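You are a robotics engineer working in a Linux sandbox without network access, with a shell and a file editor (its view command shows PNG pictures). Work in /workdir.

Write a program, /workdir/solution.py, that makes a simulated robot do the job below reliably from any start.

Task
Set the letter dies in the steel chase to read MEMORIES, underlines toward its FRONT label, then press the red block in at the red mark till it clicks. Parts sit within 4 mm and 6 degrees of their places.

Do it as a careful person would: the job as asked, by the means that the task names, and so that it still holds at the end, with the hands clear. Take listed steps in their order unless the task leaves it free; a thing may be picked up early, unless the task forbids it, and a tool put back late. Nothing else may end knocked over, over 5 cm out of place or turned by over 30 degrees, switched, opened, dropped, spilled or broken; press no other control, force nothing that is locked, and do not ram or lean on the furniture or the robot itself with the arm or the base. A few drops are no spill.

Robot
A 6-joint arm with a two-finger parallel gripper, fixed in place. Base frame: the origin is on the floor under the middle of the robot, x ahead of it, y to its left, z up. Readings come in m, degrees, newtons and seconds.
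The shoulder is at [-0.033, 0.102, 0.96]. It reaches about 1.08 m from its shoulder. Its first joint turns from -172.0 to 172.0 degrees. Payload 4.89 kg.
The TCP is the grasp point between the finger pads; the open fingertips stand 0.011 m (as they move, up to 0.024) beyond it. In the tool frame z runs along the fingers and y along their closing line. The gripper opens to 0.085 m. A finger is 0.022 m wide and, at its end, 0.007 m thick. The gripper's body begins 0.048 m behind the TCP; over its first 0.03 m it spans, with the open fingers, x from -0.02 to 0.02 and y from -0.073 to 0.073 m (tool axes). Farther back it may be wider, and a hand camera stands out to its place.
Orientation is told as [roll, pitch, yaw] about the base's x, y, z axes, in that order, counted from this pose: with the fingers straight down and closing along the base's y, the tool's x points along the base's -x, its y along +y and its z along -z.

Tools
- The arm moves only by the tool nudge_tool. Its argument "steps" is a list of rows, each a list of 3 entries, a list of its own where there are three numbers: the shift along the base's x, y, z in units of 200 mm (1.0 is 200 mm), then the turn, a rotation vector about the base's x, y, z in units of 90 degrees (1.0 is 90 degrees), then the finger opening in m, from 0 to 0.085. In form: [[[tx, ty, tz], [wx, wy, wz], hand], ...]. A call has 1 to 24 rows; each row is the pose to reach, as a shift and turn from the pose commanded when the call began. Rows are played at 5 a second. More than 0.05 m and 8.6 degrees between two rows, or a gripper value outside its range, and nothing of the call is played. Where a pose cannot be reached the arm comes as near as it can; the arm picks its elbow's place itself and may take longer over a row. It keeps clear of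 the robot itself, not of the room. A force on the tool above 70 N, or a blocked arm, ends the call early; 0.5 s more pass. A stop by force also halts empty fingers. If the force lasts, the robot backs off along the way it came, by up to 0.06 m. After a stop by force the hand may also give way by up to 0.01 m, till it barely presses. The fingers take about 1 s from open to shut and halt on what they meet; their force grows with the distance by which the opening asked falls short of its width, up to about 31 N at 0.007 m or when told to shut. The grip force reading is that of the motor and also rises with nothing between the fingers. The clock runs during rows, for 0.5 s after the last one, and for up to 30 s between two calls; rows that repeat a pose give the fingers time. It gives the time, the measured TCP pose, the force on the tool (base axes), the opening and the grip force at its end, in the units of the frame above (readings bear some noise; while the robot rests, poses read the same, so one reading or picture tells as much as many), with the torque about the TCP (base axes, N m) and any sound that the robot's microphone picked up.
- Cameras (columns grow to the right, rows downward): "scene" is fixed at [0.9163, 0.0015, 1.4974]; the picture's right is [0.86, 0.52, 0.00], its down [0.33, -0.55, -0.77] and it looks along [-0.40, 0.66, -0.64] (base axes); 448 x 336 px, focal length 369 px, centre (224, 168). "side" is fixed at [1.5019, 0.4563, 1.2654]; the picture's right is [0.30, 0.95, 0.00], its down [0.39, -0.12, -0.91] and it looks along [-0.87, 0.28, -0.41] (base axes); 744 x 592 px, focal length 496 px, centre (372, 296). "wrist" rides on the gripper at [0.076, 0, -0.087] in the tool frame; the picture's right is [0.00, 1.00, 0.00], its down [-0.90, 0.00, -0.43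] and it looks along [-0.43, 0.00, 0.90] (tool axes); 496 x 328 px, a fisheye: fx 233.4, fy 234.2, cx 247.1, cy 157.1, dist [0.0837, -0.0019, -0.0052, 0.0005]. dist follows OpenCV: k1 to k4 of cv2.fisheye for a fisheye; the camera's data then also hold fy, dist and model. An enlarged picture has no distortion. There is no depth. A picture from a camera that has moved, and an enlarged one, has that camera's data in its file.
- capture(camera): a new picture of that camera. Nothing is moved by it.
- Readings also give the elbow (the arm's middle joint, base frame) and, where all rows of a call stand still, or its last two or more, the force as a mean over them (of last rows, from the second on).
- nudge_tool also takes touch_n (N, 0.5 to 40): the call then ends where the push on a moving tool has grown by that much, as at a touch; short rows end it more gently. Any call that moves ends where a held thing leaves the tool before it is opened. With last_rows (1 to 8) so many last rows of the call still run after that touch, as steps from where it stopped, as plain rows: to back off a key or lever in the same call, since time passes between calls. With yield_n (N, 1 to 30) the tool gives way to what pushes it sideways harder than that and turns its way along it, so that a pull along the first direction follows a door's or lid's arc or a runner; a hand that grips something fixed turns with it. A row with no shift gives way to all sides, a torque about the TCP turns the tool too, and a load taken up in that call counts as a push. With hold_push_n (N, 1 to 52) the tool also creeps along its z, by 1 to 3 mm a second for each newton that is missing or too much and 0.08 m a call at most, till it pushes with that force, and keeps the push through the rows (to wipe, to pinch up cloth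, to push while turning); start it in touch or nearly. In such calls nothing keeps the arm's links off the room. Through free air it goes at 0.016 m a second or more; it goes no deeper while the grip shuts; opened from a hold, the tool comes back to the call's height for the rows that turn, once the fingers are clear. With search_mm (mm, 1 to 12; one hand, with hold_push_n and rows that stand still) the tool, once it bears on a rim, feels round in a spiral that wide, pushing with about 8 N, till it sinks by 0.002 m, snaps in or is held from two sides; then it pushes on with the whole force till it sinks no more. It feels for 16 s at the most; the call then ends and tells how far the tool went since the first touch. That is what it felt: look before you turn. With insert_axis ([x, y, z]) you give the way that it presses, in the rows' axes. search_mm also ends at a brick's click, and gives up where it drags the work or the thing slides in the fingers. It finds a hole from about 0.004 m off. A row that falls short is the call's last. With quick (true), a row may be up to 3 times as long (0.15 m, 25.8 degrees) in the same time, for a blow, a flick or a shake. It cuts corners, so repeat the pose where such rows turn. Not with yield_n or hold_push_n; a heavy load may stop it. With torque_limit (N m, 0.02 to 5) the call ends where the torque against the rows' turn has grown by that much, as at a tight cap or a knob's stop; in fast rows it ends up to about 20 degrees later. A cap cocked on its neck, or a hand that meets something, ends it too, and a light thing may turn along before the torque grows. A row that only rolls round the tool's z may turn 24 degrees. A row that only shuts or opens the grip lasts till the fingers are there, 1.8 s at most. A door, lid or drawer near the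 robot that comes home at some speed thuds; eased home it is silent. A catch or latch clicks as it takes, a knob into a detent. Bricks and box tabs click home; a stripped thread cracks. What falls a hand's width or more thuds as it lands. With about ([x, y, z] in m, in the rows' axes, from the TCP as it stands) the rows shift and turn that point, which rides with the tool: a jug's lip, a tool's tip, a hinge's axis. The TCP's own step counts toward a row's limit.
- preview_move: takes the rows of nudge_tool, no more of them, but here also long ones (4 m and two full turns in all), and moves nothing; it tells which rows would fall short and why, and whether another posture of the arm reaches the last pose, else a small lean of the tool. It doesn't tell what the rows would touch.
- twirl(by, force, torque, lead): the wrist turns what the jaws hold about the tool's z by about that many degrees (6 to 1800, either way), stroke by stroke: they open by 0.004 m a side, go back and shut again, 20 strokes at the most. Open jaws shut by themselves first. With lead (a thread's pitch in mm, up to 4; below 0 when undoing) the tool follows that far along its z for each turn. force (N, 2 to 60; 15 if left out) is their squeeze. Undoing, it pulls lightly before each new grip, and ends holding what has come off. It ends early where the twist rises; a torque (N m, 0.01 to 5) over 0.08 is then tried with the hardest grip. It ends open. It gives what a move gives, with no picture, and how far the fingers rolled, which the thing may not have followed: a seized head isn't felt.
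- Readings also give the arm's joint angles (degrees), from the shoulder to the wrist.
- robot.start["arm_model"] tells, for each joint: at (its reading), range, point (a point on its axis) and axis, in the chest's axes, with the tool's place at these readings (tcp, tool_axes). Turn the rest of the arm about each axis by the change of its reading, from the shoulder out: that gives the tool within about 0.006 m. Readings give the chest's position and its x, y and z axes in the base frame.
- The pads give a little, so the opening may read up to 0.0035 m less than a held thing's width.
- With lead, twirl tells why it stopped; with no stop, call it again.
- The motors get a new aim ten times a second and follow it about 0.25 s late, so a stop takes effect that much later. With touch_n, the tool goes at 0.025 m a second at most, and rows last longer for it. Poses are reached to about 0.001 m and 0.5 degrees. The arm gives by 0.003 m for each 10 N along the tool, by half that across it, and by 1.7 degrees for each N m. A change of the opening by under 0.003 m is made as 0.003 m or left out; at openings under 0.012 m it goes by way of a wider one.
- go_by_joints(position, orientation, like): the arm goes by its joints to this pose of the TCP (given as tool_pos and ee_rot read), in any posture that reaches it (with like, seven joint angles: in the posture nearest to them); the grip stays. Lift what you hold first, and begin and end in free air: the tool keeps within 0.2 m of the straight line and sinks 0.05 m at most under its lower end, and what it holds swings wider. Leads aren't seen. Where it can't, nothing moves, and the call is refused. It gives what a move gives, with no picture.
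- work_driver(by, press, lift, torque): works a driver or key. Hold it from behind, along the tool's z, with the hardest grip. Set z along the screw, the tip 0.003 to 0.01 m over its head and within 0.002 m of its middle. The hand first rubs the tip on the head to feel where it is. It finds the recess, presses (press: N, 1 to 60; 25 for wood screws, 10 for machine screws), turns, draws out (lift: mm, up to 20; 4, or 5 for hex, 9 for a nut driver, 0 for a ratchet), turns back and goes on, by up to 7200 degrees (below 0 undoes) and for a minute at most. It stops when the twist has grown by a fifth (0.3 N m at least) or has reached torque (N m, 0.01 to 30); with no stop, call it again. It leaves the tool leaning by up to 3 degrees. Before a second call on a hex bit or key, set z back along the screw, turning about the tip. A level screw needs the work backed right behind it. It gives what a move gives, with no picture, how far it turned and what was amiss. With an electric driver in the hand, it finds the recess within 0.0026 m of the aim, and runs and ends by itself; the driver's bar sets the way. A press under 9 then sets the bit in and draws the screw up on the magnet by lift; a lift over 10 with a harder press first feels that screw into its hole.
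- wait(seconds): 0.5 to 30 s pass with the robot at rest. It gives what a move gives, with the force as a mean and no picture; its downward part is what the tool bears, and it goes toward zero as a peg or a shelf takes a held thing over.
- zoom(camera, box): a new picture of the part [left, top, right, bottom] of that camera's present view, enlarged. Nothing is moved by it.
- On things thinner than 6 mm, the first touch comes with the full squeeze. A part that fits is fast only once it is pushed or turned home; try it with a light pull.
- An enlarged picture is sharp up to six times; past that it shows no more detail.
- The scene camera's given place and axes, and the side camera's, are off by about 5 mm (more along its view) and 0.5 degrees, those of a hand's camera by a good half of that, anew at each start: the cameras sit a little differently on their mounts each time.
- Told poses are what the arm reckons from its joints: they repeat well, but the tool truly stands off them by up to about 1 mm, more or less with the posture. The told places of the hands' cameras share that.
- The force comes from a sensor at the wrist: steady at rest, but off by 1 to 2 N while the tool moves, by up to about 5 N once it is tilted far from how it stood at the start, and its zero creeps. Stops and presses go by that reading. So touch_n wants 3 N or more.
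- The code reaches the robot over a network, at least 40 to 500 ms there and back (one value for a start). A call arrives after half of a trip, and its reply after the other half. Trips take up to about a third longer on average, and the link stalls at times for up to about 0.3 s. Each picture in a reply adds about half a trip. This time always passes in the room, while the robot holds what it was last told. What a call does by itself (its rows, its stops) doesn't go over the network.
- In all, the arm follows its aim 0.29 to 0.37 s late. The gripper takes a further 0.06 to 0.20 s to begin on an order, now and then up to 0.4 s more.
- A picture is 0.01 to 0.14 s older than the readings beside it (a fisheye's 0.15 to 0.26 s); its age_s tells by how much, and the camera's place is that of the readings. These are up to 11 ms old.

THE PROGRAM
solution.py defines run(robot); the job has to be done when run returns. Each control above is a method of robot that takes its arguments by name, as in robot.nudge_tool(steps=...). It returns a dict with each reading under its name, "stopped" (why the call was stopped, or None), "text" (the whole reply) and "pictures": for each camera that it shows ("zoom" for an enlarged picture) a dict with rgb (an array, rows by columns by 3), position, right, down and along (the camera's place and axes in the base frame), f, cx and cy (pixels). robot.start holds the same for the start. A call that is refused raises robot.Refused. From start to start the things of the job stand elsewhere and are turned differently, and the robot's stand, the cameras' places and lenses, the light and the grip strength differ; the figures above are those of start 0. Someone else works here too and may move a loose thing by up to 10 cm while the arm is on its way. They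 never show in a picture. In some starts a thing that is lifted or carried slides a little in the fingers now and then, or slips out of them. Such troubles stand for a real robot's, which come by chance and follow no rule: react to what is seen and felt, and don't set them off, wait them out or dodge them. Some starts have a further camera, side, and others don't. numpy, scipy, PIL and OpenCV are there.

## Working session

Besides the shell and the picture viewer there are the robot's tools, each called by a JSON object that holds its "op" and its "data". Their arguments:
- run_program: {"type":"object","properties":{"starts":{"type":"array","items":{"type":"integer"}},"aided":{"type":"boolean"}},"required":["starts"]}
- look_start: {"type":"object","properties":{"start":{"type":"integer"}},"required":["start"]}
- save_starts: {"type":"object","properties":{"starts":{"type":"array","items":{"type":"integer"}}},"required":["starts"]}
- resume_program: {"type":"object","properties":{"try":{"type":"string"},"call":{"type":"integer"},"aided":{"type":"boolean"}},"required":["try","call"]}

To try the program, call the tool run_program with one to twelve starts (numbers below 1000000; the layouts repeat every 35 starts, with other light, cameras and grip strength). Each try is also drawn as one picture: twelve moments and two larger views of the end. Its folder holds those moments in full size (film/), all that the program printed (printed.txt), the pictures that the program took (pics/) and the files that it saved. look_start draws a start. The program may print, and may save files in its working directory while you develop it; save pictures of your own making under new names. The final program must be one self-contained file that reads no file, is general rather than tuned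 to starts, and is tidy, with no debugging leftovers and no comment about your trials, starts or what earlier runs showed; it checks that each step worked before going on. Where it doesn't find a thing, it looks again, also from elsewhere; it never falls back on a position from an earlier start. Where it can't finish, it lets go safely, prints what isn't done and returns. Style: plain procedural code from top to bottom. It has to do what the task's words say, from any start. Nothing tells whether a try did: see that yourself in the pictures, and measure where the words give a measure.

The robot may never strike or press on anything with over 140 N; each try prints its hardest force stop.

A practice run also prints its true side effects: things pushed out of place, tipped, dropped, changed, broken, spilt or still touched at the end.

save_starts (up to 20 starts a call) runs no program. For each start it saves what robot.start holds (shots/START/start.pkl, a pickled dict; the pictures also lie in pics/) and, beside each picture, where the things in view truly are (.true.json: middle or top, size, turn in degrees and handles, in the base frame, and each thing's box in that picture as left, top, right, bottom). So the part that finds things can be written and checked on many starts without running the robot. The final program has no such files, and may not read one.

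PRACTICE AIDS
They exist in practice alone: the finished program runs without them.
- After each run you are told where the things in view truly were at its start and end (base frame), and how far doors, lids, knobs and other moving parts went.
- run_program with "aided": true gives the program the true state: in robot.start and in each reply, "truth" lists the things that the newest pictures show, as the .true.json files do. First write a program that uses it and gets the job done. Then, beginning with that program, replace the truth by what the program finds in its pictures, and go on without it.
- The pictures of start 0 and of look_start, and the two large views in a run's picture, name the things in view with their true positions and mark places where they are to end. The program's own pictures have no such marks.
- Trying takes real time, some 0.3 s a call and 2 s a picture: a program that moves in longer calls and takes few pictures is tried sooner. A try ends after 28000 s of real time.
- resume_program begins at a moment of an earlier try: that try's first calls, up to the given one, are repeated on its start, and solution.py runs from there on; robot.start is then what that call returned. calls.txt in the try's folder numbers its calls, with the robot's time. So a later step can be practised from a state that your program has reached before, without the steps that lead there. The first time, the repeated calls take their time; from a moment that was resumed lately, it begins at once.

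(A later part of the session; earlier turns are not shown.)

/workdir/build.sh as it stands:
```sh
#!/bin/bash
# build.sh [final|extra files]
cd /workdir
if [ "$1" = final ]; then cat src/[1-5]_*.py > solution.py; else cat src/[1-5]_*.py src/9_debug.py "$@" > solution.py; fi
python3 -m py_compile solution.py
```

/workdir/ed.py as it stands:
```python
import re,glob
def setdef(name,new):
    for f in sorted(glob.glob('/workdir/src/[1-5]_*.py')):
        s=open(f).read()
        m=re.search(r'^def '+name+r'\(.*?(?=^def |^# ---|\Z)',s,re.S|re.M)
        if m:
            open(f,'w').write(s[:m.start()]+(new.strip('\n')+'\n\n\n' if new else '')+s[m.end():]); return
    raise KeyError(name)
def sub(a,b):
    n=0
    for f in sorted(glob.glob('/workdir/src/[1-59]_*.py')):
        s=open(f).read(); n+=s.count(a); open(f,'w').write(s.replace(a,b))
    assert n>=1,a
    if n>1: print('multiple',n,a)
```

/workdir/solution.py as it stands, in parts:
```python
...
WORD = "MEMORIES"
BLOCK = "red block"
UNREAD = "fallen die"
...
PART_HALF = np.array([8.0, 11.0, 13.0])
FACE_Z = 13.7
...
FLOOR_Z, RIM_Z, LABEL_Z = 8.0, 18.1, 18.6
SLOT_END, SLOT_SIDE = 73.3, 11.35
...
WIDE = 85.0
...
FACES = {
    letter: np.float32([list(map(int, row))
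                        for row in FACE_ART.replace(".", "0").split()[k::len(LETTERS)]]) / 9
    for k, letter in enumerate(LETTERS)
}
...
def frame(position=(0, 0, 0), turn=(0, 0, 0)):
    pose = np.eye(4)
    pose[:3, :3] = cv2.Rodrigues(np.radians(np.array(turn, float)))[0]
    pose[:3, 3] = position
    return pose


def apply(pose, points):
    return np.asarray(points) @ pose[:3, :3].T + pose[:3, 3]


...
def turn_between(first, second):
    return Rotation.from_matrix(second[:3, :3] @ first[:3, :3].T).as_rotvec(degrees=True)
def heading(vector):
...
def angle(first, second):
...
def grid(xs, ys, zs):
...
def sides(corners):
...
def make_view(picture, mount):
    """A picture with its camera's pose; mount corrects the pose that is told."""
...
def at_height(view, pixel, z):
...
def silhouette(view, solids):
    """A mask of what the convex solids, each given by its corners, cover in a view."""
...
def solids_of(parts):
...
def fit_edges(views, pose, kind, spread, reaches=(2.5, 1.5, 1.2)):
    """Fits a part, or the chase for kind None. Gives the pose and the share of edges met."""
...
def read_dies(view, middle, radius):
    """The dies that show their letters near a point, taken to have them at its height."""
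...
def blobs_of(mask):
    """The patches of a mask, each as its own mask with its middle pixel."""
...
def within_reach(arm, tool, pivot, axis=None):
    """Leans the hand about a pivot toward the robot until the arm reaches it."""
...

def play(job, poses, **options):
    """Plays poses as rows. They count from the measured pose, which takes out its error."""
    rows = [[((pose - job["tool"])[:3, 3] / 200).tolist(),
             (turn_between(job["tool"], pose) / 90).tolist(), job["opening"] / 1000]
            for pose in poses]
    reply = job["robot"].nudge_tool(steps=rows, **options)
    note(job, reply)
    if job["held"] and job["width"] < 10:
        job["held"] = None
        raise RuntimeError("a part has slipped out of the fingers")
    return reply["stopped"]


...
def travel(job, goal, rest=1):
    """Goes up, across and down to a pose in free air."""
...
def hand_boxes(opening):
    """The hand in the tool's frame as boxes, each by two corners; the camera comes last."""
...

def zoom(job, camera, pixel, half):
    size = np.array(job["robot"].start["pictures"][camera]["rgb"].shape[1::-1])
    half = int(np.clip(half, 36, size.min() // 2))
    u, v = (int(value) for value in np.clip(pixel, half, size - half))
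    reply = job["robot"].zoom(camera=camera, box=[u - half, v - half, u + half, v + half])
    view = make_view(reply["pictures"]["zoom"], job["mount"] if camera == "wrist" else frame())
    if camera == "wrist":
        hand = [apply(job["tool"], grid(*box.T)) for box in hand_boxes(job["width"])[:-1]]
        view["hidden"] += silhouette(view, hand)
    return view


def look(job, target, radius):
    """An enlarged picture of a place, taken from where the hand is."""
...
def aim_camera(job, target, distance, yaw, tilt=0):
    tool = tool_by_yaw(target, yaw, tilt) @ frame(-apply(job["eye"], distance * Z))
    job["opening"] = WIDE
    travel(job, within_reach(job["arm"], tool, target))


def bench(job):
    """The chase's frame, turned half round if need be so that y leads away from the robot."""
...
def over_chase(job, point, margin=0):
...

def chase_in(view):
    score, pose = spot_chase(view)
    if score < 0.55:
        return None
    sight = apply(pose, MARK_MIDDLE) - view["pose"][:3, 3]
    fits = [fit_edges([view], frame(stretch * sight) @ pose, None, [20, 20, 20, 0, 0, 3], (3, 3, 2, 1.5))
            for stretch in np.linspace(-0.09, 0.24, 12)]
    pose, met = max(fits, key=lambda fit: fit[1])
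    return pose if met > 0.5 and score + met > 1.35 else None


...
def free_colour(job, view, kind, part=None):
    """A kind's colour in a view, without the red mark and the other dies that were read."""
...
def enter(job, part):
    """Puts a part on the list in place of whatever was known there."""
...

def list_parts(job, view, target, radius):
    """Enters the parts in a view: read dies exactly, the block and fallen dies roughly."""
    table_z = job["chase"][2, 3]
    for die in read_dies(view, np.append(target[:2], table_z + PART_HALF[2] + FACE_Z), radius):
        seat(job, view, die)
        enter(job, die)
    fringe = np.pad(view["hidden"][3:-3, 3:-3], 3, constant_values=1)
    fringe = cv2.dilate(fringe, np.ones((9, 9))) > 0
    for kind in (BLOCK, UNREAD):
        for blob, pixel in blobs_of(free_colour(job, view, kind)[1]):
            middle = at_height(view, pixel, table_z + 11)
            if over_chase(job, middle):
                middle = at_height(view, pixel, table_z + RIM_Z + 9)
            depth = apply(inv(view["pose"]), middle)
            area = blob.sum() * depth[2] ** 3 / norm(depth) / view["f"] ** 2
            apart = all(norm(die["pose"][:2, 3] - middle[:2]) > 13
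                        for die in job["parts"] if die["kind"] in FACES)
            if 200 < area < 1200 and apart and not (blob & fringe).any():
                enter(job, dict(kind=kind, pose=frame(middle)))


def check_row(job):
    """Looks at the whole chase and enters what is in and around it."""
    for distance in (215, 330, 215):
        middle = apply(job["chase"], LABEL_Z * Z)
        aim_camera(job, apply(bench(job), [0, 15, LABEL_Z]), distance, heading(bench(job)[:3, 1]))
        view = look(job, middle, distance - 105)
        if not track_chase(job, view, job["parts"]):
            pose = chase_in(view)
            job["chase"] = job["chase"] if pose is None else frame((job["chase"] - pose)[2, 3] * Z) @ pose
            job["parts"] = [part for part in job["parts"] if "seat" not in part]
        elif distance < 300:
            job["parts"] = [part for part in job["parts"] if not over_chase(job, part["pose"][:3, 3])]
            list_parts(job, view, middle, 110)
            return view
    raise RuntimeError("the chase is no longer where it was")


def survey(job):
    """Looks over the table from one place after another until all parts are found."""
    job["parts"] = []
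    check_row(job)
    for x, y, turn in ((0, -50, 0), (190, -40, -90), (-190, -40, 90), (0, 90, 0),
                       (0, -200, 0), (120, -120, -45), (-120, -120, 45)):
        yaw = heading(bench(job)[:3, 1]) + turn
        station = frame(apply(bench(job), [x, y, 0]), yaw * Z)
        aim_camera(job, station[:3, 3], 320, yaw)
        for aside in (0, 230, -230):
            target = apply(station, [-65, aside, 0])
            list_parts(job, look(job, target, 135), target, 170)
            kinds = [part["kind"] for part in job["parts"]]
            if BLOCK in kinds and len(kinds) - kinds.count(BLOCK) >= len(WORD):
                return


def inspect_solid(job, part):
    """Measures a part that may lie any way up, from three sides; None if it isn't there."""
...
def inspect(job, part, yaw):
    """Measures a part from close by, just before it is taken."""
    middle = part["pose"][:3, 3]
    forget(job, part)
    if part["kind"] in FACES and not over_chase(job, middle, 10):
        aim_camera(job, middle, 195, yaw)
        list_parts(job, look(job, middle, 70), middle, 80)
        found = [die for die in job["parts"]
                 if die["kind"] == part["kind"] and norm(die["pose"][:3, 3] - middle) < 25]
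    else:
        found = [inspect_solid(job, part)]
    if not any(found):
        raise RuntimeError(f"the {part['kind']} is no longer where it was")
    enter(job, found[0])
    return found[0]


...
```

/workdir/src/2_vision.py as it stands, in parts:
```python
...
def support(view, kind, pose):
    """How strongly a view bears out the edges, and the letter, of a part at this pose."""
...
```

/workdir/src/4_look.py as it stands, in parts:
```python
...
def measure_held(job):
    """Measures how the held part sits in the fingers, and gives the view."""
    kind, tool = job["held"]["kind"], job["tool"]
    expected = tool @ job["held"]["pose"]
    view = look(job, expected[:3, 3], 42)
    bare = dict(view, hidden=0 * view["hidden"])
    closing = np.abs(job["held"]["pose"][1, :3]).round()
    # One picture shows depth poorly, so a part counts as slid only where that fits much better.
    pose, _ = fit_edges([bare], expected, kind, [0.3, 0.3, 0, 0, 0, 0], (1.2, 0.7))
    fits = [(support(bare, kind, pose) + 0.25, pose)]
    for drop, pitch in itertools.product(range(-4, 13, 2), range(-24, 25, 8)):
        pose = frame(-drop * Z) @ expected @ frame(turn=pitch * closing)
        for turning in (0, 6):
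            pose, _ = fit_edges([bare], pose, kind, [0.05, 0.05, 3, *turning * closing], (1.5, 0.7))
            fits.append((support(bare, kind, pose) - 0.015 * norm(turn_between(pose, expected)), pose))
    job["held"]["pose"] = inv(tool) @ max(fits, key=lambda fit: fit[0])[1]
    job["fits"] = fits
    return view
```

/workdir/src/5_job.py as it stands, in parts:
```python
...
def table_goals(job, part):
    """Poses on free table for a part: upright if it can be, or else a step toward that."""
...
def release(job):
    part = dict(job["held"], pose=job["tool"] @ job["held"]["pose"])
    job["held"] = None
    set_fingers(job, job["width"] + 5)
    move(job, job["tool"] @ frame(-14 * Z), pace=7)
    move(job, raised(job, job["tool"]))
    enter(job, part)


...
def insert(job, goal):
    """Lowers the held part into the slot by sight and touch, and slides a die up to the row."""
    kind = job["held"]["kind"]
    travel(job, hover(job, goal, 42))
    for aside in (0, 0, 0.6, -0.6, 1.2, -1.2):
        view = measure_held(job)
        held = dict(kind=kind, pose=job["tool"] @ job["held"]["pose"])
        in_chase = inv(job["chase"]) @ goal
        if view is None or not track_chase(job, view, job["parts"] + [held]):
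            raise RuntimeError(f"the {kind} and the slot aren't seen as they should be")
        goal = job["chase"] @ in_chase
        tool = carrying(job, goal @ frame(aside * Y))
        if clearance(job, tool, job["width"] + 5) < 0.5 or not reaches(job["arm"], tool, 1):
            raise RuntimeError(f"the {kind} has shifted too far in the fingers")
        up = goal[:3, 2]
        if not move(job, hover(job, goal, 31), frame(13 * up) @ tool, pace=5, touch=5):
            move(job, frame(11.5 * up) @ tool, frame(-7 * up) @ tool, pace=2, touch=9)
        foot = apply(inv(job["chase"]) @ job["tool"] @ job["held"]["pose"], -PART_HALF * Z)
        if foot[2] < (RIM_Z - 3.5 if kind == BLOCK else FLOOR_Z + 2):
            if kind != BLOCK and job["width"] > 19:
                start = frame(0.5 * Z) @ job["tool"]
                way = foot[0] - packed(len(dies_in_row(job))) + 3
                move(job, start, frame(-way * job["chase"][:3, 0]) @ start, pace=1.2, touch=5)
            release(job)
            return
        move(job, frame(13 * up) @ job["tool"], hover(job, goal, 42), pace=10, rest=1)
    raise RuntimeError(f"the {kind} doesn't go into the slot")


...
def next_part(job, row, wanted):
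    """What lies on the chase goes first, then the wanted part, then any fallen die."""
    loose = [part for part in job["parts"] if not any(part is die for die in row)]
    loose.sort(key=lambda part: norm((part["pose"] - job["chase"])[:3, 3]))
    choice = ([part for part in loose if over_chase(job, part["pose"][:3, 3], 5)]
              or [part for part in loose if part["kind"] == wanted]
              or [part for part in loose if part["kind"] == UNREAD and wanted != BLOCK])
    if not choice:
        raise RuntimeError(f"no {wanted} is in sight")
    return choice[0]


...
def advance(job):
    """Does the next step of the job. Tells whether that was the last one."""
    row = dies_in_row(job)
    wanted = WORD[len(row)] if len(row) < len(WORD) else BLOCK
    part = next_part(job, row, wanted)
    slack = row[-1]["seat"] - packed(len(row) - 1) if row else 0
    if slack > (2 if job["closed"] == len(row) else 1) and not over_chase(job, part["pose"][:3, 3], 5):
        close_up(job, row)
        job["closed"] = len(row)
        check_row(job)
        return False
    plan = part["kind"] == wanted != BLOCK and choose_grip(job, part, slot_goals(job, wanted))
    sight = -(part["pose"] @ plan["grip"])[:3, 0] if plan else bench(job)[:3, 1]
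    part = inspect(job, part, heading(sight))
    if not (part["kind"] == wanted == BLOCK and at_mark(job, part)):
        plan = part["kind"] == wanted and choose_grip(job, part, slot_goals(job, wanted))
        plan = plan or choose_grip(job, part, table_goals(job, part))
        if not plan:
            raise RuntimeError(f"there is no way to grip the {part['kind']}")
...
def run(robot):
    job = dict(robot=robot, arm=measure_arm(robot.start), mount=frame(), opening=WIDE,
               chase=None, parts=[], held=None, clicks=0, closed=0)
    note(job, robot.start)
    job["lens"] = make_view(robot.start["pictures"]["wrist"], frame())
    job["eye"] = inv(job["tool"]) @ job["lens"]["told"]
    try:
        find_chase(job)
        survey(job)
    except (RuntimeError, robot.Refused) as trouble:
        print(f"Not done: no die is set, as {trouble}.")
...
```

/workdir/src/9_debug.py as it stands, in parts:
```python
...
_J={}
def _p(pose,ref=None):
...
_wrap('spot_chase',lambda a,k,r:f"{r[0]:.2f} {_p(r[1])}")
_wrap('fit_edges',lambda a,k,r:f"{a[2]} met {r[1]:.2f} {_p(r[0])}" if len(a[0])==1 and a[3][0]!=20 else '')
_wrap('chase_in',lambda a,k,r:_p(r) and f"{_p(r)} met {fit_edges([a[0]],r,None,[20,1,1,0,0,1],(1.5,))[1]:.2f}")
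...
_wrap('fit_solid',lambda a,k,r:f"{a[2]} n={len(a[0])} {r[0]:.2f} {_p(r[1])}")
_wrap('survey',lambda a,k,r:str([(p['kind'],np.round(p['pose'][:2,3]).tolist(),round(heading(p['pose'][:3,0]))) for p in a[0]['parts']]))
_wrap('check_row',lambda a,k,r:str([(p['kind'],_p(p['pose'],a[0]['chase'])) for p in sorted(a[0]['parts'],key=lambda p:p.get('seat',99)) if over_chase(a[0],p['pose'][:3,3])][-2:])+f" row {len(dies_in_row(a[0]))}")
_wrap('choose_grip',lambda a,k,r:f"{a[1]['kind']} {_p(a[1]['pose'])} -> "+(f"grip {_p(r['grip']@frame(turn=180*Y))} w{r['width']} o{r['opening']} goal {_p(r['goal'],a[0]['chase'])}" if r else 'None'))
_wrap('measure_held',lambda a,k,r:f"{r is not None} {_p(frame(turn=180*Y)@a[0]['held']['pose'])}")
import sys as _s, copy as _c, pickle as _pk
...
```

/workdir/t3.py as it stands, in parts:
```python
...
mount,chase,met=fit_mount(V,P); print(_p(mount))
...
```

```bash
cd /workdir && python3 - <<'EOF'
from ed import *
sub('''            fits.append((support(bare, kind, pose) - 0.015 * norm(turn_between(pose, expected)), pose))
''','''            turn = norm(turn_between(pose, expected))
            fits.append((support(bare, kind, pose) - 0.07 * np.sqrt(turn), pose))
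''')
sub('''    job["fits"] = fits\n''','')
setdef('zoom','''
def zoom(job, camera, pixel, half):
    size = np.array(job["robot"].start["pictures"][camera]["rgb"].shape[1::-1])
    half = int(np.clip(half, 36, size.min() // 2))
    u, v = (int(value) for value in np.clip(pixel, half, size - half))
    reply = job["robot"].zoom(camera=camera, box=[u - half, v - half, u + half, v + half])
    view = make_view(reply["pictures"]["zoom"], job["mount"] if camera == "wrist" else frame())
    if camera == "wrist":
        hand = [apply(job["tool"], grid(*box.T)) for box in hand_boxes(job["width"])[:-1]]
        view["hidden"] += silhouette(view, hand + solids_of([in_hand(job)] if job["held"] else []))
    return view
''')
sub('''def play(job, poses''','''def in_hand(job):
    return dict(job["held"], pose=job["tool"] @ job["held"]["pose"])


def play(job, poses''')
sub('''    job["opening"] = WIDE
    travel(job, within_reach(job["arm"], tool, target))''','''    if not job["held"]:
        job["opening"] = WIDE
    travel(job, within_reach(job["arm"], tool, target))''')
setdef('track_chase','''
def track_chase(job, view):
    """Brings the chase's pose up to date; tells whether it is seen where it was."""
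    view = dict(view, hidden=view["hidden"] + silhouette(view, solids_of(job["parts"])))
    pose, met = fit_edges([view], job["chase"], None, [0.3, 0.3, 0, 0, 0, 0.1], (2, 1))
    if met > 0.45:
        job["chase"] = pose
    return met > 0.45


def view_chase(job, turn):
    """A close view of the whole chase, which is sought from farther off if it has moved."""
    for distance in (215, 330, 215):
        middle, yaw = apply(job["chase"], LABEL_Z * Z), heading(bench(job)[:3, 1]) + turn
        aim_camera(job, apply(frame(middle, yaw * Z), (55 if job["held"] else 20) * X), distance, yaw)
        view = look(job, middle, distance - 105)
        if not track_chase(job, view):
            pose = chase_in(view)
            if pose is not None:
                job["parts"] = off_chase(job)
                job["chase"] = frame((job["chase"] - pose)[2, 3] * Z) @ pose
        elif distance < 300:
            return view
    raise RuntimeError("the chase is no longer where it was")
''')
setdef('seat','')
sub('''def chase_in(view):''','''def off_chase(job):
    return [part for part in job["parts"] if not over_chase(job, part["pose"][:3, 3])]


def chase_in(view):''')
setdef('list_parts','''
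def rough_parts(job, view):
    """The rough places of the block and of dies that show no letter, from their colours."""
    table_z, parts = job["chase"][2, 3], []
    fringe = np.pad(view["hidden"][3:-3, 3:-3], 3, constant_values=1)
    fringe = cv2.dilate(fringe, np.ones((9, 9))) > 0
    for kind in (BLOCK, UNREAD):
        for blob, pixel in blobs_of(free_colour(job, view, kind)[1]):
            middle = at_height(view, pixel, table_z + 11)
            if over_chase(job, middle):
                middle = at_height(view, pixel, table_z + RIM_Z + 9)
            depth = apply(inv(view["pose"]), middle)
            area = blob.sum() * depth[2] ** 3 / norm(depth) / view["f"] ** 2
            apart = all(norm(die["pose"][:2, 3] - middle[:2]) > 13
                        for die in job["parts"] if die["kind"] in FACES)
            if 200 < area < 1200 and apart and not (blob & fringe).any():
                parts.append(dict(kind=kind, pose=frame(middle)))
    return parts


def list_parts(job, view, target, radius):
    """Enters the parts that a view shows on the table."""
    middle = np.append(target[:2], job["chase"][2, 3] + PART_HALF[2] + FACE_Z)
    for die in read_dies(view, middle, radius):
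        if not over_chase(job, die["pose"][:3, 3]):
            enter(job, die)
    for part in rough_parts(job, view):
        if not over_chase(job, part["pose"][:3, 3]):
            enter(job, part)


def dies_in_row(job):
    """The dies in the slot, from its start, as far as they spell the word."""
    seated = sorted((part for part in job["parts"] if "seat" in part), key=lambda die: die["seat"])
    row = []
    for die, letter in zip(seated, WORD):
        if die["kind"] != letter:
            break
        row.append(die)
    return row


def dies_on_chase(job):
    return sum(part["kind"] != BLOCK and over_chase(job, part["pose"][:3, 3]) for part in job["parts"])
''')
s=open('src/5_job.py').read()
s=re.sub(r'^def dies_in_row\(.*?(?=^def )','',s,flags=re.S|re.M); open('src/5_job.py','w').write(s)
setdef('check_row','''
def check_row(job):
    """Enters what is in and on the chase. What seems amiss is checked from other sides."""
    expected, accounts = dies_on_chase(job), []
    for turn in (0, 50, -50):
        view = view_chase(job, turn)
        job["parts"] = off_chase(job)
        for die in read_dies(view, apply(job["chase"], (FLOOR_Z + PART_HALF[2] + FACE_Z) * Z), 100):
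            local = inv(job["chase"]) @ die["pose"]
            if abs(local[0, 3]) < SLOT_END - 6 and abs(local[1, 3]) < 1.3 and angle(local[:3, 0], X) < 5:
                die["seat"] = local[0, 3]
            if over_chase(job, die["pose"][:3, 3]):
                enter(job, die)
        for part in rough_parts(job, view):
            if over_chase(job, part["pose"][:3, 3]):
                enter(job, part)
        count = len(dies_in_row(job))
        if count == dies_on_chase(job) >= expected:
            return
        accounts.append((count, job["parts"]))
    job["parts"] = max(accounts, key=lambda account: account[0])[1]


def doubt(job, part):
    """How often a part was looked for in vain at this one's place."""
    return sum(norm(place - part["pose"][:2, 3]) < 25 for place in job["misses"])
''')
setdef('survey','''
def survey(job):
    """Looks over the table from one place after another until all parts are found."""
    check_row(job)
    job["parts"] = [part for part in job["parts"] if over_chase(job, part["pose"][:3, 3])]
    for x, y, turn in ((0, -50, 0), (-190, -40, 90), (190, -40, -90), (0, 90, 0),
                       (0, -200, 0), (120, -120, -45), (-120, -120, 45)):
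        yaw = heading(bench(job)[:3, 1]) + turn
        station = frame(apply(bench(job), [x, y, 0]), yaw * Z)
        for aside in (0, 230, -230):
            if sum(part["kind"] in FACES or part["kind"] == BLOCK and not doubt(job, part)
                   for part in job["parts"]) > len(WORD):
                return
            if not aside:
                aim_camera(job, station[:3, 3], 320, yaw)
            target = apply(station, [-65, aside, 0])
            list_parts(job, look(job, target, 135), target, 170)
''')
sub('''        raise RuntimeError(f"the {part['kind']} is no longer where it was")''','''        job["misses"].append(middle[:2])
        raise RuntimeError(f"the {part['kind']} is no longer where it was")''')
sub('held=None, clicks=0','misses=[], held=None, clicks=0')
sub('''    loose.sort(key=lambda part: norm((part["pose"] - job["chase"])[:3, 3]))''','''    loose.sort(key=lambda part: (doubt(job, part), norm((part["pose"] - job["chase"])[:3, 3])))''')
sub('''        held = dict(kind=kind, pose=job["tool"] @ job["held"]["pose"])
        in_chase = inv(job["chase"]) @ goal
        if view is None or not track_chase(job, view, job["parts"] + [held]):
            raise RuntimeError(f"the {kind} and the slot aren't seen as they should be")
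''','''        in_chase = inv(job["chase"]) @ goal
        if not track_chase(job, view):
            raise RuntimeError("the chase is no longer where it was")
''')
sub('''    part = dict(job["held"], pose=job["tool"] @ job["held"]["pose"])
    job["held"] = None''','''    part, job["held"] = in_hand(job), None''')
sub('''        part = dict(job["held"], pose=job["tool"] @ job["held"]["pose"])
        _, goal = min(table_goals(job, part),''','''        check_row(job)
        _, goal = min(table_goals(job, in_hand(job)),''')
sub('''f"{r is not None} {_p(frame''','''f"{_p(frame''')
sub('''if len(a[0])==1 and a[3][0]!=20 else''','''if a[2] is None and a[3][0]!=20 and r[1]<.7 else''')
sub('''for p in a[0]['parts']]))''','''for p in a[0]['parts'] if 'seat' not in p]))''')
EOF
cat >> src/9_debug.py <<'EOF'
_print=print; _OUT=[]
def print(*a):
    s=' '.join(map(str,a)); _OUT.append(s)
    if not s.startswith('['): _print(_J.get('n'),s)
_run2=run
def run(robot):
    try: _run2(robot)
    finally: open('log.txt','w').write('\n'.join(_OUT)+'\n')
EOF
./build.sh; python3 -m pyflakes solution.py 2>/dev/null | head
```

```text
(no output)
```

{"op": "run_program", "data": {"starts": [11,29,14,13,33,2]}}

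```text
start 11: the program ran to its end; ended at 529 s after 281 calls; force stops 0; side effects: none; picture: runs/010_start11/film.png
truly, at the start (base frame, m): steel chase middle [0.795, 0.627, 0.769], turned -64.0 degrees; letter die middle [0.721, 0.481, 0.773], turned -7.0 degrees; letter die middle [0.717, 0.564, 0.773], turned -97.0 degrees; letter die middle [0.569, 0.647, 0.773], turned -114.0 degrees; letter die middle [0.681, 0.595, 0.773], turned 48.0 degrees; letter die middle [0.661, 0.552, 0.773], turned -76.0 degrees; letter die middle [0.799, 0.408, 0.773], turned -112.0 degrees; letter die middle [0.775, 0.495, 0.773], turned 143.0 degrees; letter die middle [0.633, 0.651, 0.773], turned -21.0 degrees; locking block middle [0.838, 0.439, 0.768], turned -132.0 degrees
truly, at the end (base frame, m): steel chase middle [0.795, 0.627, 0.769], turned -64.0 degrees; letter die middle [0.767, 0.686, 0.781], turned -64.0 degrees; letter die middle [0.774, 0.671, 0.781], turned -64.0 degrees; letter die middle [0.781, 0.657, 0.781], turned -64.0 degrees; letter die middle [0.788, 0.642, 0.781], turned -64.0 degrees; letter die middle [0.795, 0.628, 0.781], turned -64.0 degrees; letter die middle [0.802, 0.614, 0.781], turned -64.0 degrees; letter die middle [0.809, 0.599, 0.781], turned -64.0 degrees; letter die middle [0.816, 0.585, 0.781], turned -64.0 degrees; locking block middle [0.824, 0.569, 0.781], turned 115.0 degrees; card tag middle [1.03, 0.814, 0.761], turned -48.0 degrees; card tag middle [0.981, 0.872, 0.761], turned -42.0 degrees; card tag middle [1.085, 0.763, 0.761], turned -43.0 degrees; window frame middle [0.623, 0.942, 0.761], turned -49.0 degrees; tulle piece middle [0.907, 0.962, 0.763], its own corners [[0.836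, 0.969, 0.76], [0.917, 0.897, 0.76], [0.976, 0.954, 0.76], [0.895, 1.025, 0.76]], 100% lying open; window backing middle [0.701, 1.017, 0.761], turned -44.0 degrees
truly, parts that move: album cover turns from 0 (shut) to 255 (open) degrees: 24.8 at the start, 24.8 to 24.8 on the way, 24.8 at the end; striped album page turns from 0 (shut) to 255 (open) degrees: 9.3 at the start, 9.3 to 9.3 on the way, 9.3 at the end; flowered album page turns from 0 (shut) to 255 (open) degrees: 9.6 at the start, 9.6 to 9.6 on the way, 9.6 at the end; dotted album page turns from 0 (shut) to 255 (open) degrees: 2.8 at the start, 2.8 to 2.8 on the way, 2.8 at the end
89 Looking again, as the fingers missed the O.
276    TEXT 276 heard: snap
281 Done: the chase reads MEMORIES and the red block has clicked in.

start 29: the program ran to its end; ended at 498 s after 266 calls; force stops 0; side effects: none; picture: runs/010_start29/film.png
truly, at the start (base frame, m): steel chase middle [0.722, 0.469, 0.769], turned 146.0 degrees; letter die middle [0.678, 0.244, 0.773], turned -99.0 degrees; letter die middle [0.622, 0.436, 0.773], turned 99.0 degrees; letter die middle [0.497, 0.513, 0.773], turned -66.0 degrees; letter die middle [0.638, 0.361, 0.773], turned 10.0 degrees; letter die middle [0.59, 0.408, 0.773], turned -80.0 degrees; letter die middle [0.612, 0.267, 0.773], turned -128.0 degrees; letter die middle [0.718, 0.302, 0.773], turned 136.0 degrees; letter die middle [0.598, 0.599, 0.773], turned -41.0 degrees; locking block middle [0.795, 0.281, 0.768], turned 84.0 degrees
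truly, at the end (base frame, m): steel chase middle [0.722, 0.469, 0.769], turned 146.0 degrees; letter die middle [0.776, 0.432, 0.781], turned 146.0 degrees; letter die middle [0.763, 0.442, 0.781], turned 146.0 degrees; letter die middle [0.75, 0.451, 0.781], turned 146.0 degrees; letter die middle [0.737, 0.46, 0.781], turned 145.0 degrees; letter die middle [0.724, 0.469, 0.781], turned 145.0 degrees; letter die middle [0.71, 0.478, 0.781], turned 145.0 degrees; letter die middle [0.697, 0.487, 0.781], turned 145.0 degrees; letter die middle [0.684, 0.496, 0.781], turned 145.0 degrees; locking block middle [0.669, 0.506, 0.781], turned 145.0 degrees; card tag middle [0.948, 0.644, 0.761], turned -50.0 degrees; card tag middle [0.901, 0.704, 0.761], turned -44.0 degrees; card tag middle [1.001, 0.59, 0.761], turned -45.0 degrees; tulle piece middle [0.83, 0.796, 0.763], its own corners [[0.76, 0.806, 0.76], [0.838, 0.732, 0.76], [0.899, 0.786, 0.76], [0.821, 0.86, 0.76]], 100% lying open; window frame middle [0.546, 0.787, 0.761], turned -51.0 degrees; large tulle bow middle [1.1, 0.303, 0.956], its own corners [[1.131, 0.254, 0.947], [1.09, 0.311, 0.978], [1.077, 0.322, 0.924], [1.069, 0.347, 0.932]], 33% lying open
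truly, parts that move: large tulle bow knot turns from 0 (shut) to 188 (open) degrees: 0 at the start, 0 to 0 on the way, 0 at the end; album cover turns from 0 (shut) to 255 (open) degrees: 24.8 at the start, 24.8 to 24.8 on the way, 24.8 at the end; striped album page turns from 0 (shut) to 255 (open) degrees: 9.3 at the start, 9.3 to 9.3 on the way, 9.3 at the end; flowered album page turns from 0 (shut) to 255 (open) degrees: 9.6 at the start, 9.6 to 9.6 on the way, 9.6 at the end
25    TEXT 25 stopped in row 8: the held thing left the tool; the commanded pose is now the measured one
25 Looking again, as a part has slipped out of the fingers.
45    TEXT 45 stopped in row 1: the held thing left the tool; the commanded pose is now the measured one
45 Looking again, as a part has slipped out of the fingers.
125    TEXT 125 stopped in row 6: the held thing left the tool; the commanded pose is now the measured one
125 Looking again, as a part has slipped out of the fingers.
263    TEXT 263 heard: snap
266 Done: the chase reads MEMORIES and the red block has clicked in.

start 14: the program ran to its end; ended at 1039 s after 472 calls; force stops 2, the hardest at 70 N; side effects: none; picture: runs/010_start14/film.png
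truly, at the start (base frame, m): steel chase middle [0.786, 0.649, 0.769], turned -48.0 degrees; letter die middle [0.771, 0.439, 0.773], turned -47.0 degrees; letter die middle [0.743, 0.584, 0.773], turned -103.0 degrees; letter die middle [0.658, 0.605, 0.773], turned -46.0 degrees; letter die middle [0.692, 0.652, 0.773], turned 79.0 degrees; letter die middle [0.561, 0.612, 0.773], turned 115.0 degrees; letter die middle [0.651, 0.48, 0.773], turned -135.0 degrees; letter die middle [0.628, 0.541, 0.773], turned 56.0 degrees; letter die middle [0.579, 0.663, 0.773], turned 4.0 degrees; locking block middle [0.726, 0.487, 0.768], turned 71.0 degrees
truly, at the end (base frame, m): steel chase middle [0.787, 0.649, 0.769], turned -48.0 degrees; letter die middle [0.764, 0.673, 0.781], turned -48.0 degrees; letter die middle [0.754, 0.685, 0.781], turned -48.0 degrees; letter die middle [0.743, 0.697, 0.781], turned -48.0 degrees; letter die middle [0.775, 0.662, 0.781], turned -48.0 degrees; letter die middle [0.786, 0.65, 0.781], turned -48.0 degrees; letter die middle [0.796, 0.638, 0.781], turned -48.0 degrees; letter die middle [0.807, 0.626, 0.781], turned -48.0 degrees; letter die middle [0.818, 0.614, 0.781], turned -48.0 degrees; locking block middle [0.83, 0.601, 0.781], turned 131.0 degrees; card tag middle [1.016, 0.808, 0.761], turned -52.0 degrees; card tag middle [0.972, 0.87, 0.761], turned -46.0 degrees; card tag middle [1.067, 0.753, 0.761], turned -47.0 degrees; tulle piece middle [0.904, 0.965, 0.763], its own corners [[0.834, 0.977, 0.76], [0.909, 0.9, 0.76], [0.972, 0.952, 0.76], [0.898, 1.029, 0.76]], 100% lying open; window frame middle [0.62, 0.967, 0.761], turned -53.0 degrees; large tulle bow middle [1.155, 0.462, 0.956], its own corners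 [[1.185, 0.413, 0.947], [1.146, 0.471, 0.978], [1.134, 0.482, 0.924], [1.126, 0.507, 0.932]], 33% lying open
truly, parts that move: album cover turns from 0 (shut) to 255 (open) degrees: 24.8 at the start, 24.8 to 24.8 on the way, 24.8 at the end; striped album page turns from 0 (shut) to 255 (open) degrees: 9.3 at the start, 9.3 to 9.3 on the way, 9.3 at the end; flowered album page turns from 0 (shut) to 255 (open) degrees: 9.6 at the start, 9.6 to 9.6 on the way, 9.6 at the end
148    TEXT 148 stopped in row 6: the held thing left the tool; the commanded pose is now the measured one
148 Looking again, as a part has slipped out of the fingers.
160 Looking again, as the fingers missed the I.
287 Looking again, as the red block didn't click.
296 Looking again, as there is no way to grip the red block.
307 Looking again, as there is no way to grip the red block.
318 Looking again, as there is no way to grip the red block.
329 Looking again, as there is no way to grip the red block.
340 Looking again, as there is no way to grip the red block.
353 Looking again, as there is no way to grip the red block.
362 Looking again, as there is no way to grip the red block.
371 Looking again, as there is no way to grip the red block.
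382 Looking again, as there is no way to grip the red block.
442    TEXT 442 stops so far: 1, the hardest at 70 N
442    TEXT 442 stopped in row 10: the force on the tool passed its limit at 70 N (the readings are from after the stop); the commanded pose is now the measured one
443    TEXT 443 stops so far: 2, the hardest at 70 N
443    TEXT 443 stopped in row 4: the force on the tool passed its limit at 70 N (the readings are from after the stop); the commanded pose is now the measured one
444    TEXT 444 stops so far: 2, the hardest at 70 N
444 Looking again, as the red block didn't click.
445    TEXT 445 stops so far: 2, the hardest at 70 N
446    TEXT 446 stops so far: 2, the hardest at 70 N
448    TEXT 448 stops so far: 2, the hardest at 70 N
450    TEXT 450 stops so far: 2, the hardest at 70 N
452    TEXT 452 stops so far: 2, the hardest at 70 N
453 Looking again, as there is no way to grip the red block.
454    TEXT 454 stops so far: 2, the hardest at 70 N
455    TEXT 455 stops so far: 2, the hardest at 70 N
457    TEXT 457 stops so far: 2, the hardest at 70 N
459    TEXT 459 stops so far: 2, the hardest at 70 N
461    TEXT 461 stops so far: 2, the hardest at 70 N
463    TEXT 463 stops so far: 2, the hardest at 70 N
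465    TEXT 465 stops so far: 2, the hardest at 70 N
466    TEXT 466 stops so far: 2, the hardest at 70 N
467    TEXT 467 heard: snap
467    TEXT 467 stops so far: 2, the hardest at 70 N
468    TEXT 468 stops so far: 2, the hardest at 70 N
469    TEXT 469 stops so far: 2, the hardest at 70 N
471    TEXT 471 stops so far: 2, the hardest at 70 N
472 Done: the chase reads MEMORIES and the red block has clicked in.

start 13: the program ran to its end; ended at 429 s after 200 calls; force stops 0; side effects: none; picture: runs/010_start13/film.png
truly, at the start (base frame, m): steel chase middle [0.764, 0.566, 0.769], turned -27.0 degrees; letter die middle [0.715, 0.425, 0.773], turned 79.0 degrees; letter die middle [0.681, 0.682, 0.773], turned 9.0 degrees; letter die middle [0.519, 0.623, 0.773], turned -4.0 degrees; letter die middle [0.75, 0.458, 0.773], turned 53.0 degrees; letter die middle [0.587, 0.626, 0.773], turned 160.0 degrees; letter die middle [0.748, 0.371, 0.773], turned -119.0 degrees; letter die middle [0.56, 0.542, 0.773], turned 162.0 degrees; letter die middle [0.573, 0.676, 0.773], turned -13.0 degrees; locking block middle [0.832, 0.404, 0.768], turned -61.0 degrees
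truly, at the end (base frame, m): steel chase middle [0.764, 0.566, 0.769], turned -27.0 degrees; letter die middle [0.706, 0.596, 0.781], turned -27.0 degrees; letter die middle [0.721, 0.588, 0.781], turned -27.0 degrees; letter die middle [0.735, 0.581, 0.781], turned -27.0 degrees; letter die middle [0.749, 0.574, 0.781], turned -27.0 degrees; letter die middle [0.763, 0.566, 0.781], turned -27.0 degrees; letter die middle [0.777, 0.559, 0.781], turned -27.0 degrees; letter die middle [0.792, 0.552, 0.781], turned -27.0 degrees; letter die middle [0.806, 0.544, 0.781], turned -27.0 degrees; locking block middle [0.822, 0.537, 0.781], turned 153.0 degrees; card tag middle [0.971, 0.801, 0.761], turned -45.0 degrees; card tag middle [1.029, 0.752, 0.761], turned -40.0 degrees; card tag middle [0.919, 0.856, 0.761], turned -39.0 degrees; large tulle bow middle [1.151, 0.474, 0.956], its own corners [[1.187, 0.429, 0.947], [1.141, 0.482, 0.978], [1.128, 0.491, 0.924], [1.117, 0.515, 0.932]], 33% lying open; tulle piece middle [0.841, 0.943, 0.763], its own corners [[0.77, 0.946, 0.76], [0.854, 0.879, 0.76], [0.91, 0.938, 0.76], [0.826, 1.006, 0.76]], 100% lying open; card tag middle [1.167, 0.489, 0.825], turned -53.0 degrees
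truly, parts that move: album cover turns from 0 (shut) to 255 (open) degrees: 24.8 at the start, 24.8 to 24.8 on the way, 24.8 at the end; striped album page turns from 0 (shut) to 255 (open) degrees: 9.3 at the start, 9.3 to 9.3 on the way, 9.3 at the end; flowered album page turns from 0 (shut) to 255 (open) degrees: 9.6 at the start, 9.6 to 9.6 on the way, 9.6 at the end; dotted album page turns from 0 (shut) to 255 (open) degrees: 2.8 at the start, 2.8 to 2.8 on the way, 2.8 at the end
197    TEXT 197 heard: snap
200 Done: the chase reads MEMORIES and the red block has clicked in.

start 33: the program ran to its end; ended at 542 s after 257 calls; force stops 0; side effects: none; picture: runs/010_start33/film.png
truly, at the start (base frame, m): steel chase middle [0.636, 0.668, 0.769], turned -25.0 degrees; letter die middle [0.61, 0.509, 0.773], turned 117.0 degrees; letter die middle [0.713, 0.536, 0.773], turned 70.0 degrees; letter die middle [0.44, 0.681, 0.773], turned -6.0 degrees; letter die middle [0.745, 0.562, 0.773], turned 64.0 degrees; letter die middle [0.609, 0.566, 0.773], turned -56.0 degrees; letter die middle [0.769, 0.464, 0.773], turned -126.0 degrees; letter die middle [0.542, 0.535, 0.773], turned 128.0 degrees; letter die middle [0.504, 0.711, 0.773], turned -37.0 degrees; locking block middle [0.812, 0.556, 0.773], turned -21.0 degrees
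truly, at the end (base frame, m): steel chase middle [0.636, 0.668, 0.769], turned -25.0 degrees; letter die middle [0.577, 0.696, 0.781], turned -25.0 degrees; letter die middle [0.592, 0.689, 0.781], turned -25.0 degrees; letter die middle [0.606, 0.683, 0.781], turned -25.0 degrees; letter die middle [0.621, 0.676, 0.781], turned -25.0 degrees; letter die middle [0.635, 0.668, 0.781], turned -25.0 degrees; letter die middle [0.649, 0.661, 0.781], turned -25.0 degrees; letter die middle [0.664, 0.655, 0.781], turned -25.0 degrees; letter die middle [0.679, 0.648, 0.781], turned -26.0 degrees; locking block middle [0.695, 0.64, 0.781], turned -26.0 degrees; card tag middle [0.882, 0.864, 0.761], turned -44.0 degrees; card tag middle [0.829, 0.919, 0.761], turned -38.0 degrees; card tag middle [0.94, 0.816, 0.761], turned -39.0 degrees; window frame middle [0.467, 0.967, 0.761], turned -45.0 degrees; tulle piece middle [0.749, 1.004, 0.763], its own corners [[0.678, 1.007, 0.76], [0.763, 0.94, 0.76], [0.818, 1.001, 0.76], [0.734, 1.067, 0.76]], 100% lying open; window backing middle [0.54, 1.046, 0.761], turned -40.0 degrees
truly, parts that move: album cover turns from 0 (shut) to 255 (open) degrees: 24.8 at the start, 24.8 to 24.8 on the way, 24.8 at the end; flowered album page turns from 0 (shut) to 255 (open) degrees: 9.6 at the start, 9.6 to 9.6 on the way, 9.6 at the end; dotted album page turns from 0 (shut) to 255 (open) degrees: 2.8 at the start, 2.8 to 2.8 on the way, 2.8 at the end
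23 Looking again, as the fingers missed the M.
36    TEXT 36 stopped in row 6: the held thing left the tool; the commanded pose is now the measured one
36 Looking again, as a part has slipped out of the fingers.
57    TEXT 57 stopped in row 7: the held thing left the tool; the commanded pose is now the measured one
57 Looking again, as a part has slipped out of the fingers.
177    TEXT 177 stopped in row 11: the held thing left the tool; the commanded pose is now the measured one
177 Looking again, as a part has slipped out of the fingers.
254    TEXT 254 heard: snap
257 Done: the chase reads MEMORIES and the red block has clicked in.

start 2: the program ran to its end; ended at 352 s after 186 calls; force stops 0; side effects: none; picture: runs/010_start2/film.png
truly, at the start (base frame, m): steel chase middle [0.761, 0.459, 0.769], turned -29.0 degrees; letter die middle [0.872, 0.302, 0.773], turned 32.0 degrees; letter die middle [0.653, 0.427, 0.773], turned 46.0 degrees; letter die middle [0.591, 0.522, 0.773], turned -67.0 degrees; letter die middle [0.598, 0.43, 0.773], turned 29.0 degrees; letter die middle [0.577, 0.468, 0.773], turned -59.0 degrees; letter die middle [0.762, 0.234, 0.773], turned -154.0 degrees; letter die middle [0.573, 0.364, 0.773], turned 131.0 degrees; letter die middle [0.638, 0.596, 0.773], turned -1.0 degrees; locking block middle [0.823, 0.277, 0.773], turned -53.0 degrees
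truly, at the end (base frame, m): steel chase middle [0.761, 0.459, 0.769], turned -29.0 degrees; letter die middle [0.732, 0.475, 0.781], turned -29.0 degrees; letter die middle [0.718, 0.483, 0.781], turned -29.0 degrees; letter die middle [0.704, 0.49, 0.781], turned -29.0 degrees; letter die middle [0.746, 0.467, 0.781], turned -29.0 degrees; letter die middle [0.76, 0.459, 0.781], turned -29.0 degrees; letter die middle [0.774, 0.452, 0.781], turned -29.0 degrees; letter die middle [0.788, 0.444, 0.781], turned -29.0 degrees; letter die middle [0.803, 0.436, 0.781], turned -29.0 degrees; locking block middle [0.818, 0.427, 0.781], turned -29.0 degrees; card tag middle [0.966, 0.654, 0.761], turned -50.0 degrees; card tag middle [1.019, 0.601, 0.761], turned -45.0 degrees; card tag middle [0.919, 0.714, 0.761], turned -44.0 degrees; tulle piece middle [0.848, 0.806, 0.763], its own corners [[0.777, 0.815, 0.76], [0.855, 0.741, 0.76], [0.917, 0.796, 0.76], [0.839, 0.87, 0.76]], 100% lying open; large tulle bow middle [1.119, 0.314, 0.956], its own corners [[1.151, 0.265, 0.947], [1.11, 0.322, 0.978], [1.097, 0.333, 0.924], [1.088, 0.357, 0.932]], 33% lying open; card tag middle [1.136, 0.327, 0.825], turned -58.0 degrees
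truly, parts that move: album cover turns from 0 (shut) to 255 (open) degrees: 24.8 at the start, 24.8 to 24.8 on the way, 24.8 at the end; dotted album page turns from 0 (shut) to 255 (open) degrees: 2.8 at the start, 2.8 to 2.8 on the way, 2.8 at the end
42 Looking again, as the fingers missed the E.
183    TEXT 183 heard: snap
186 Done: the chase reads MEMORIES and the red block has clicked in.
```

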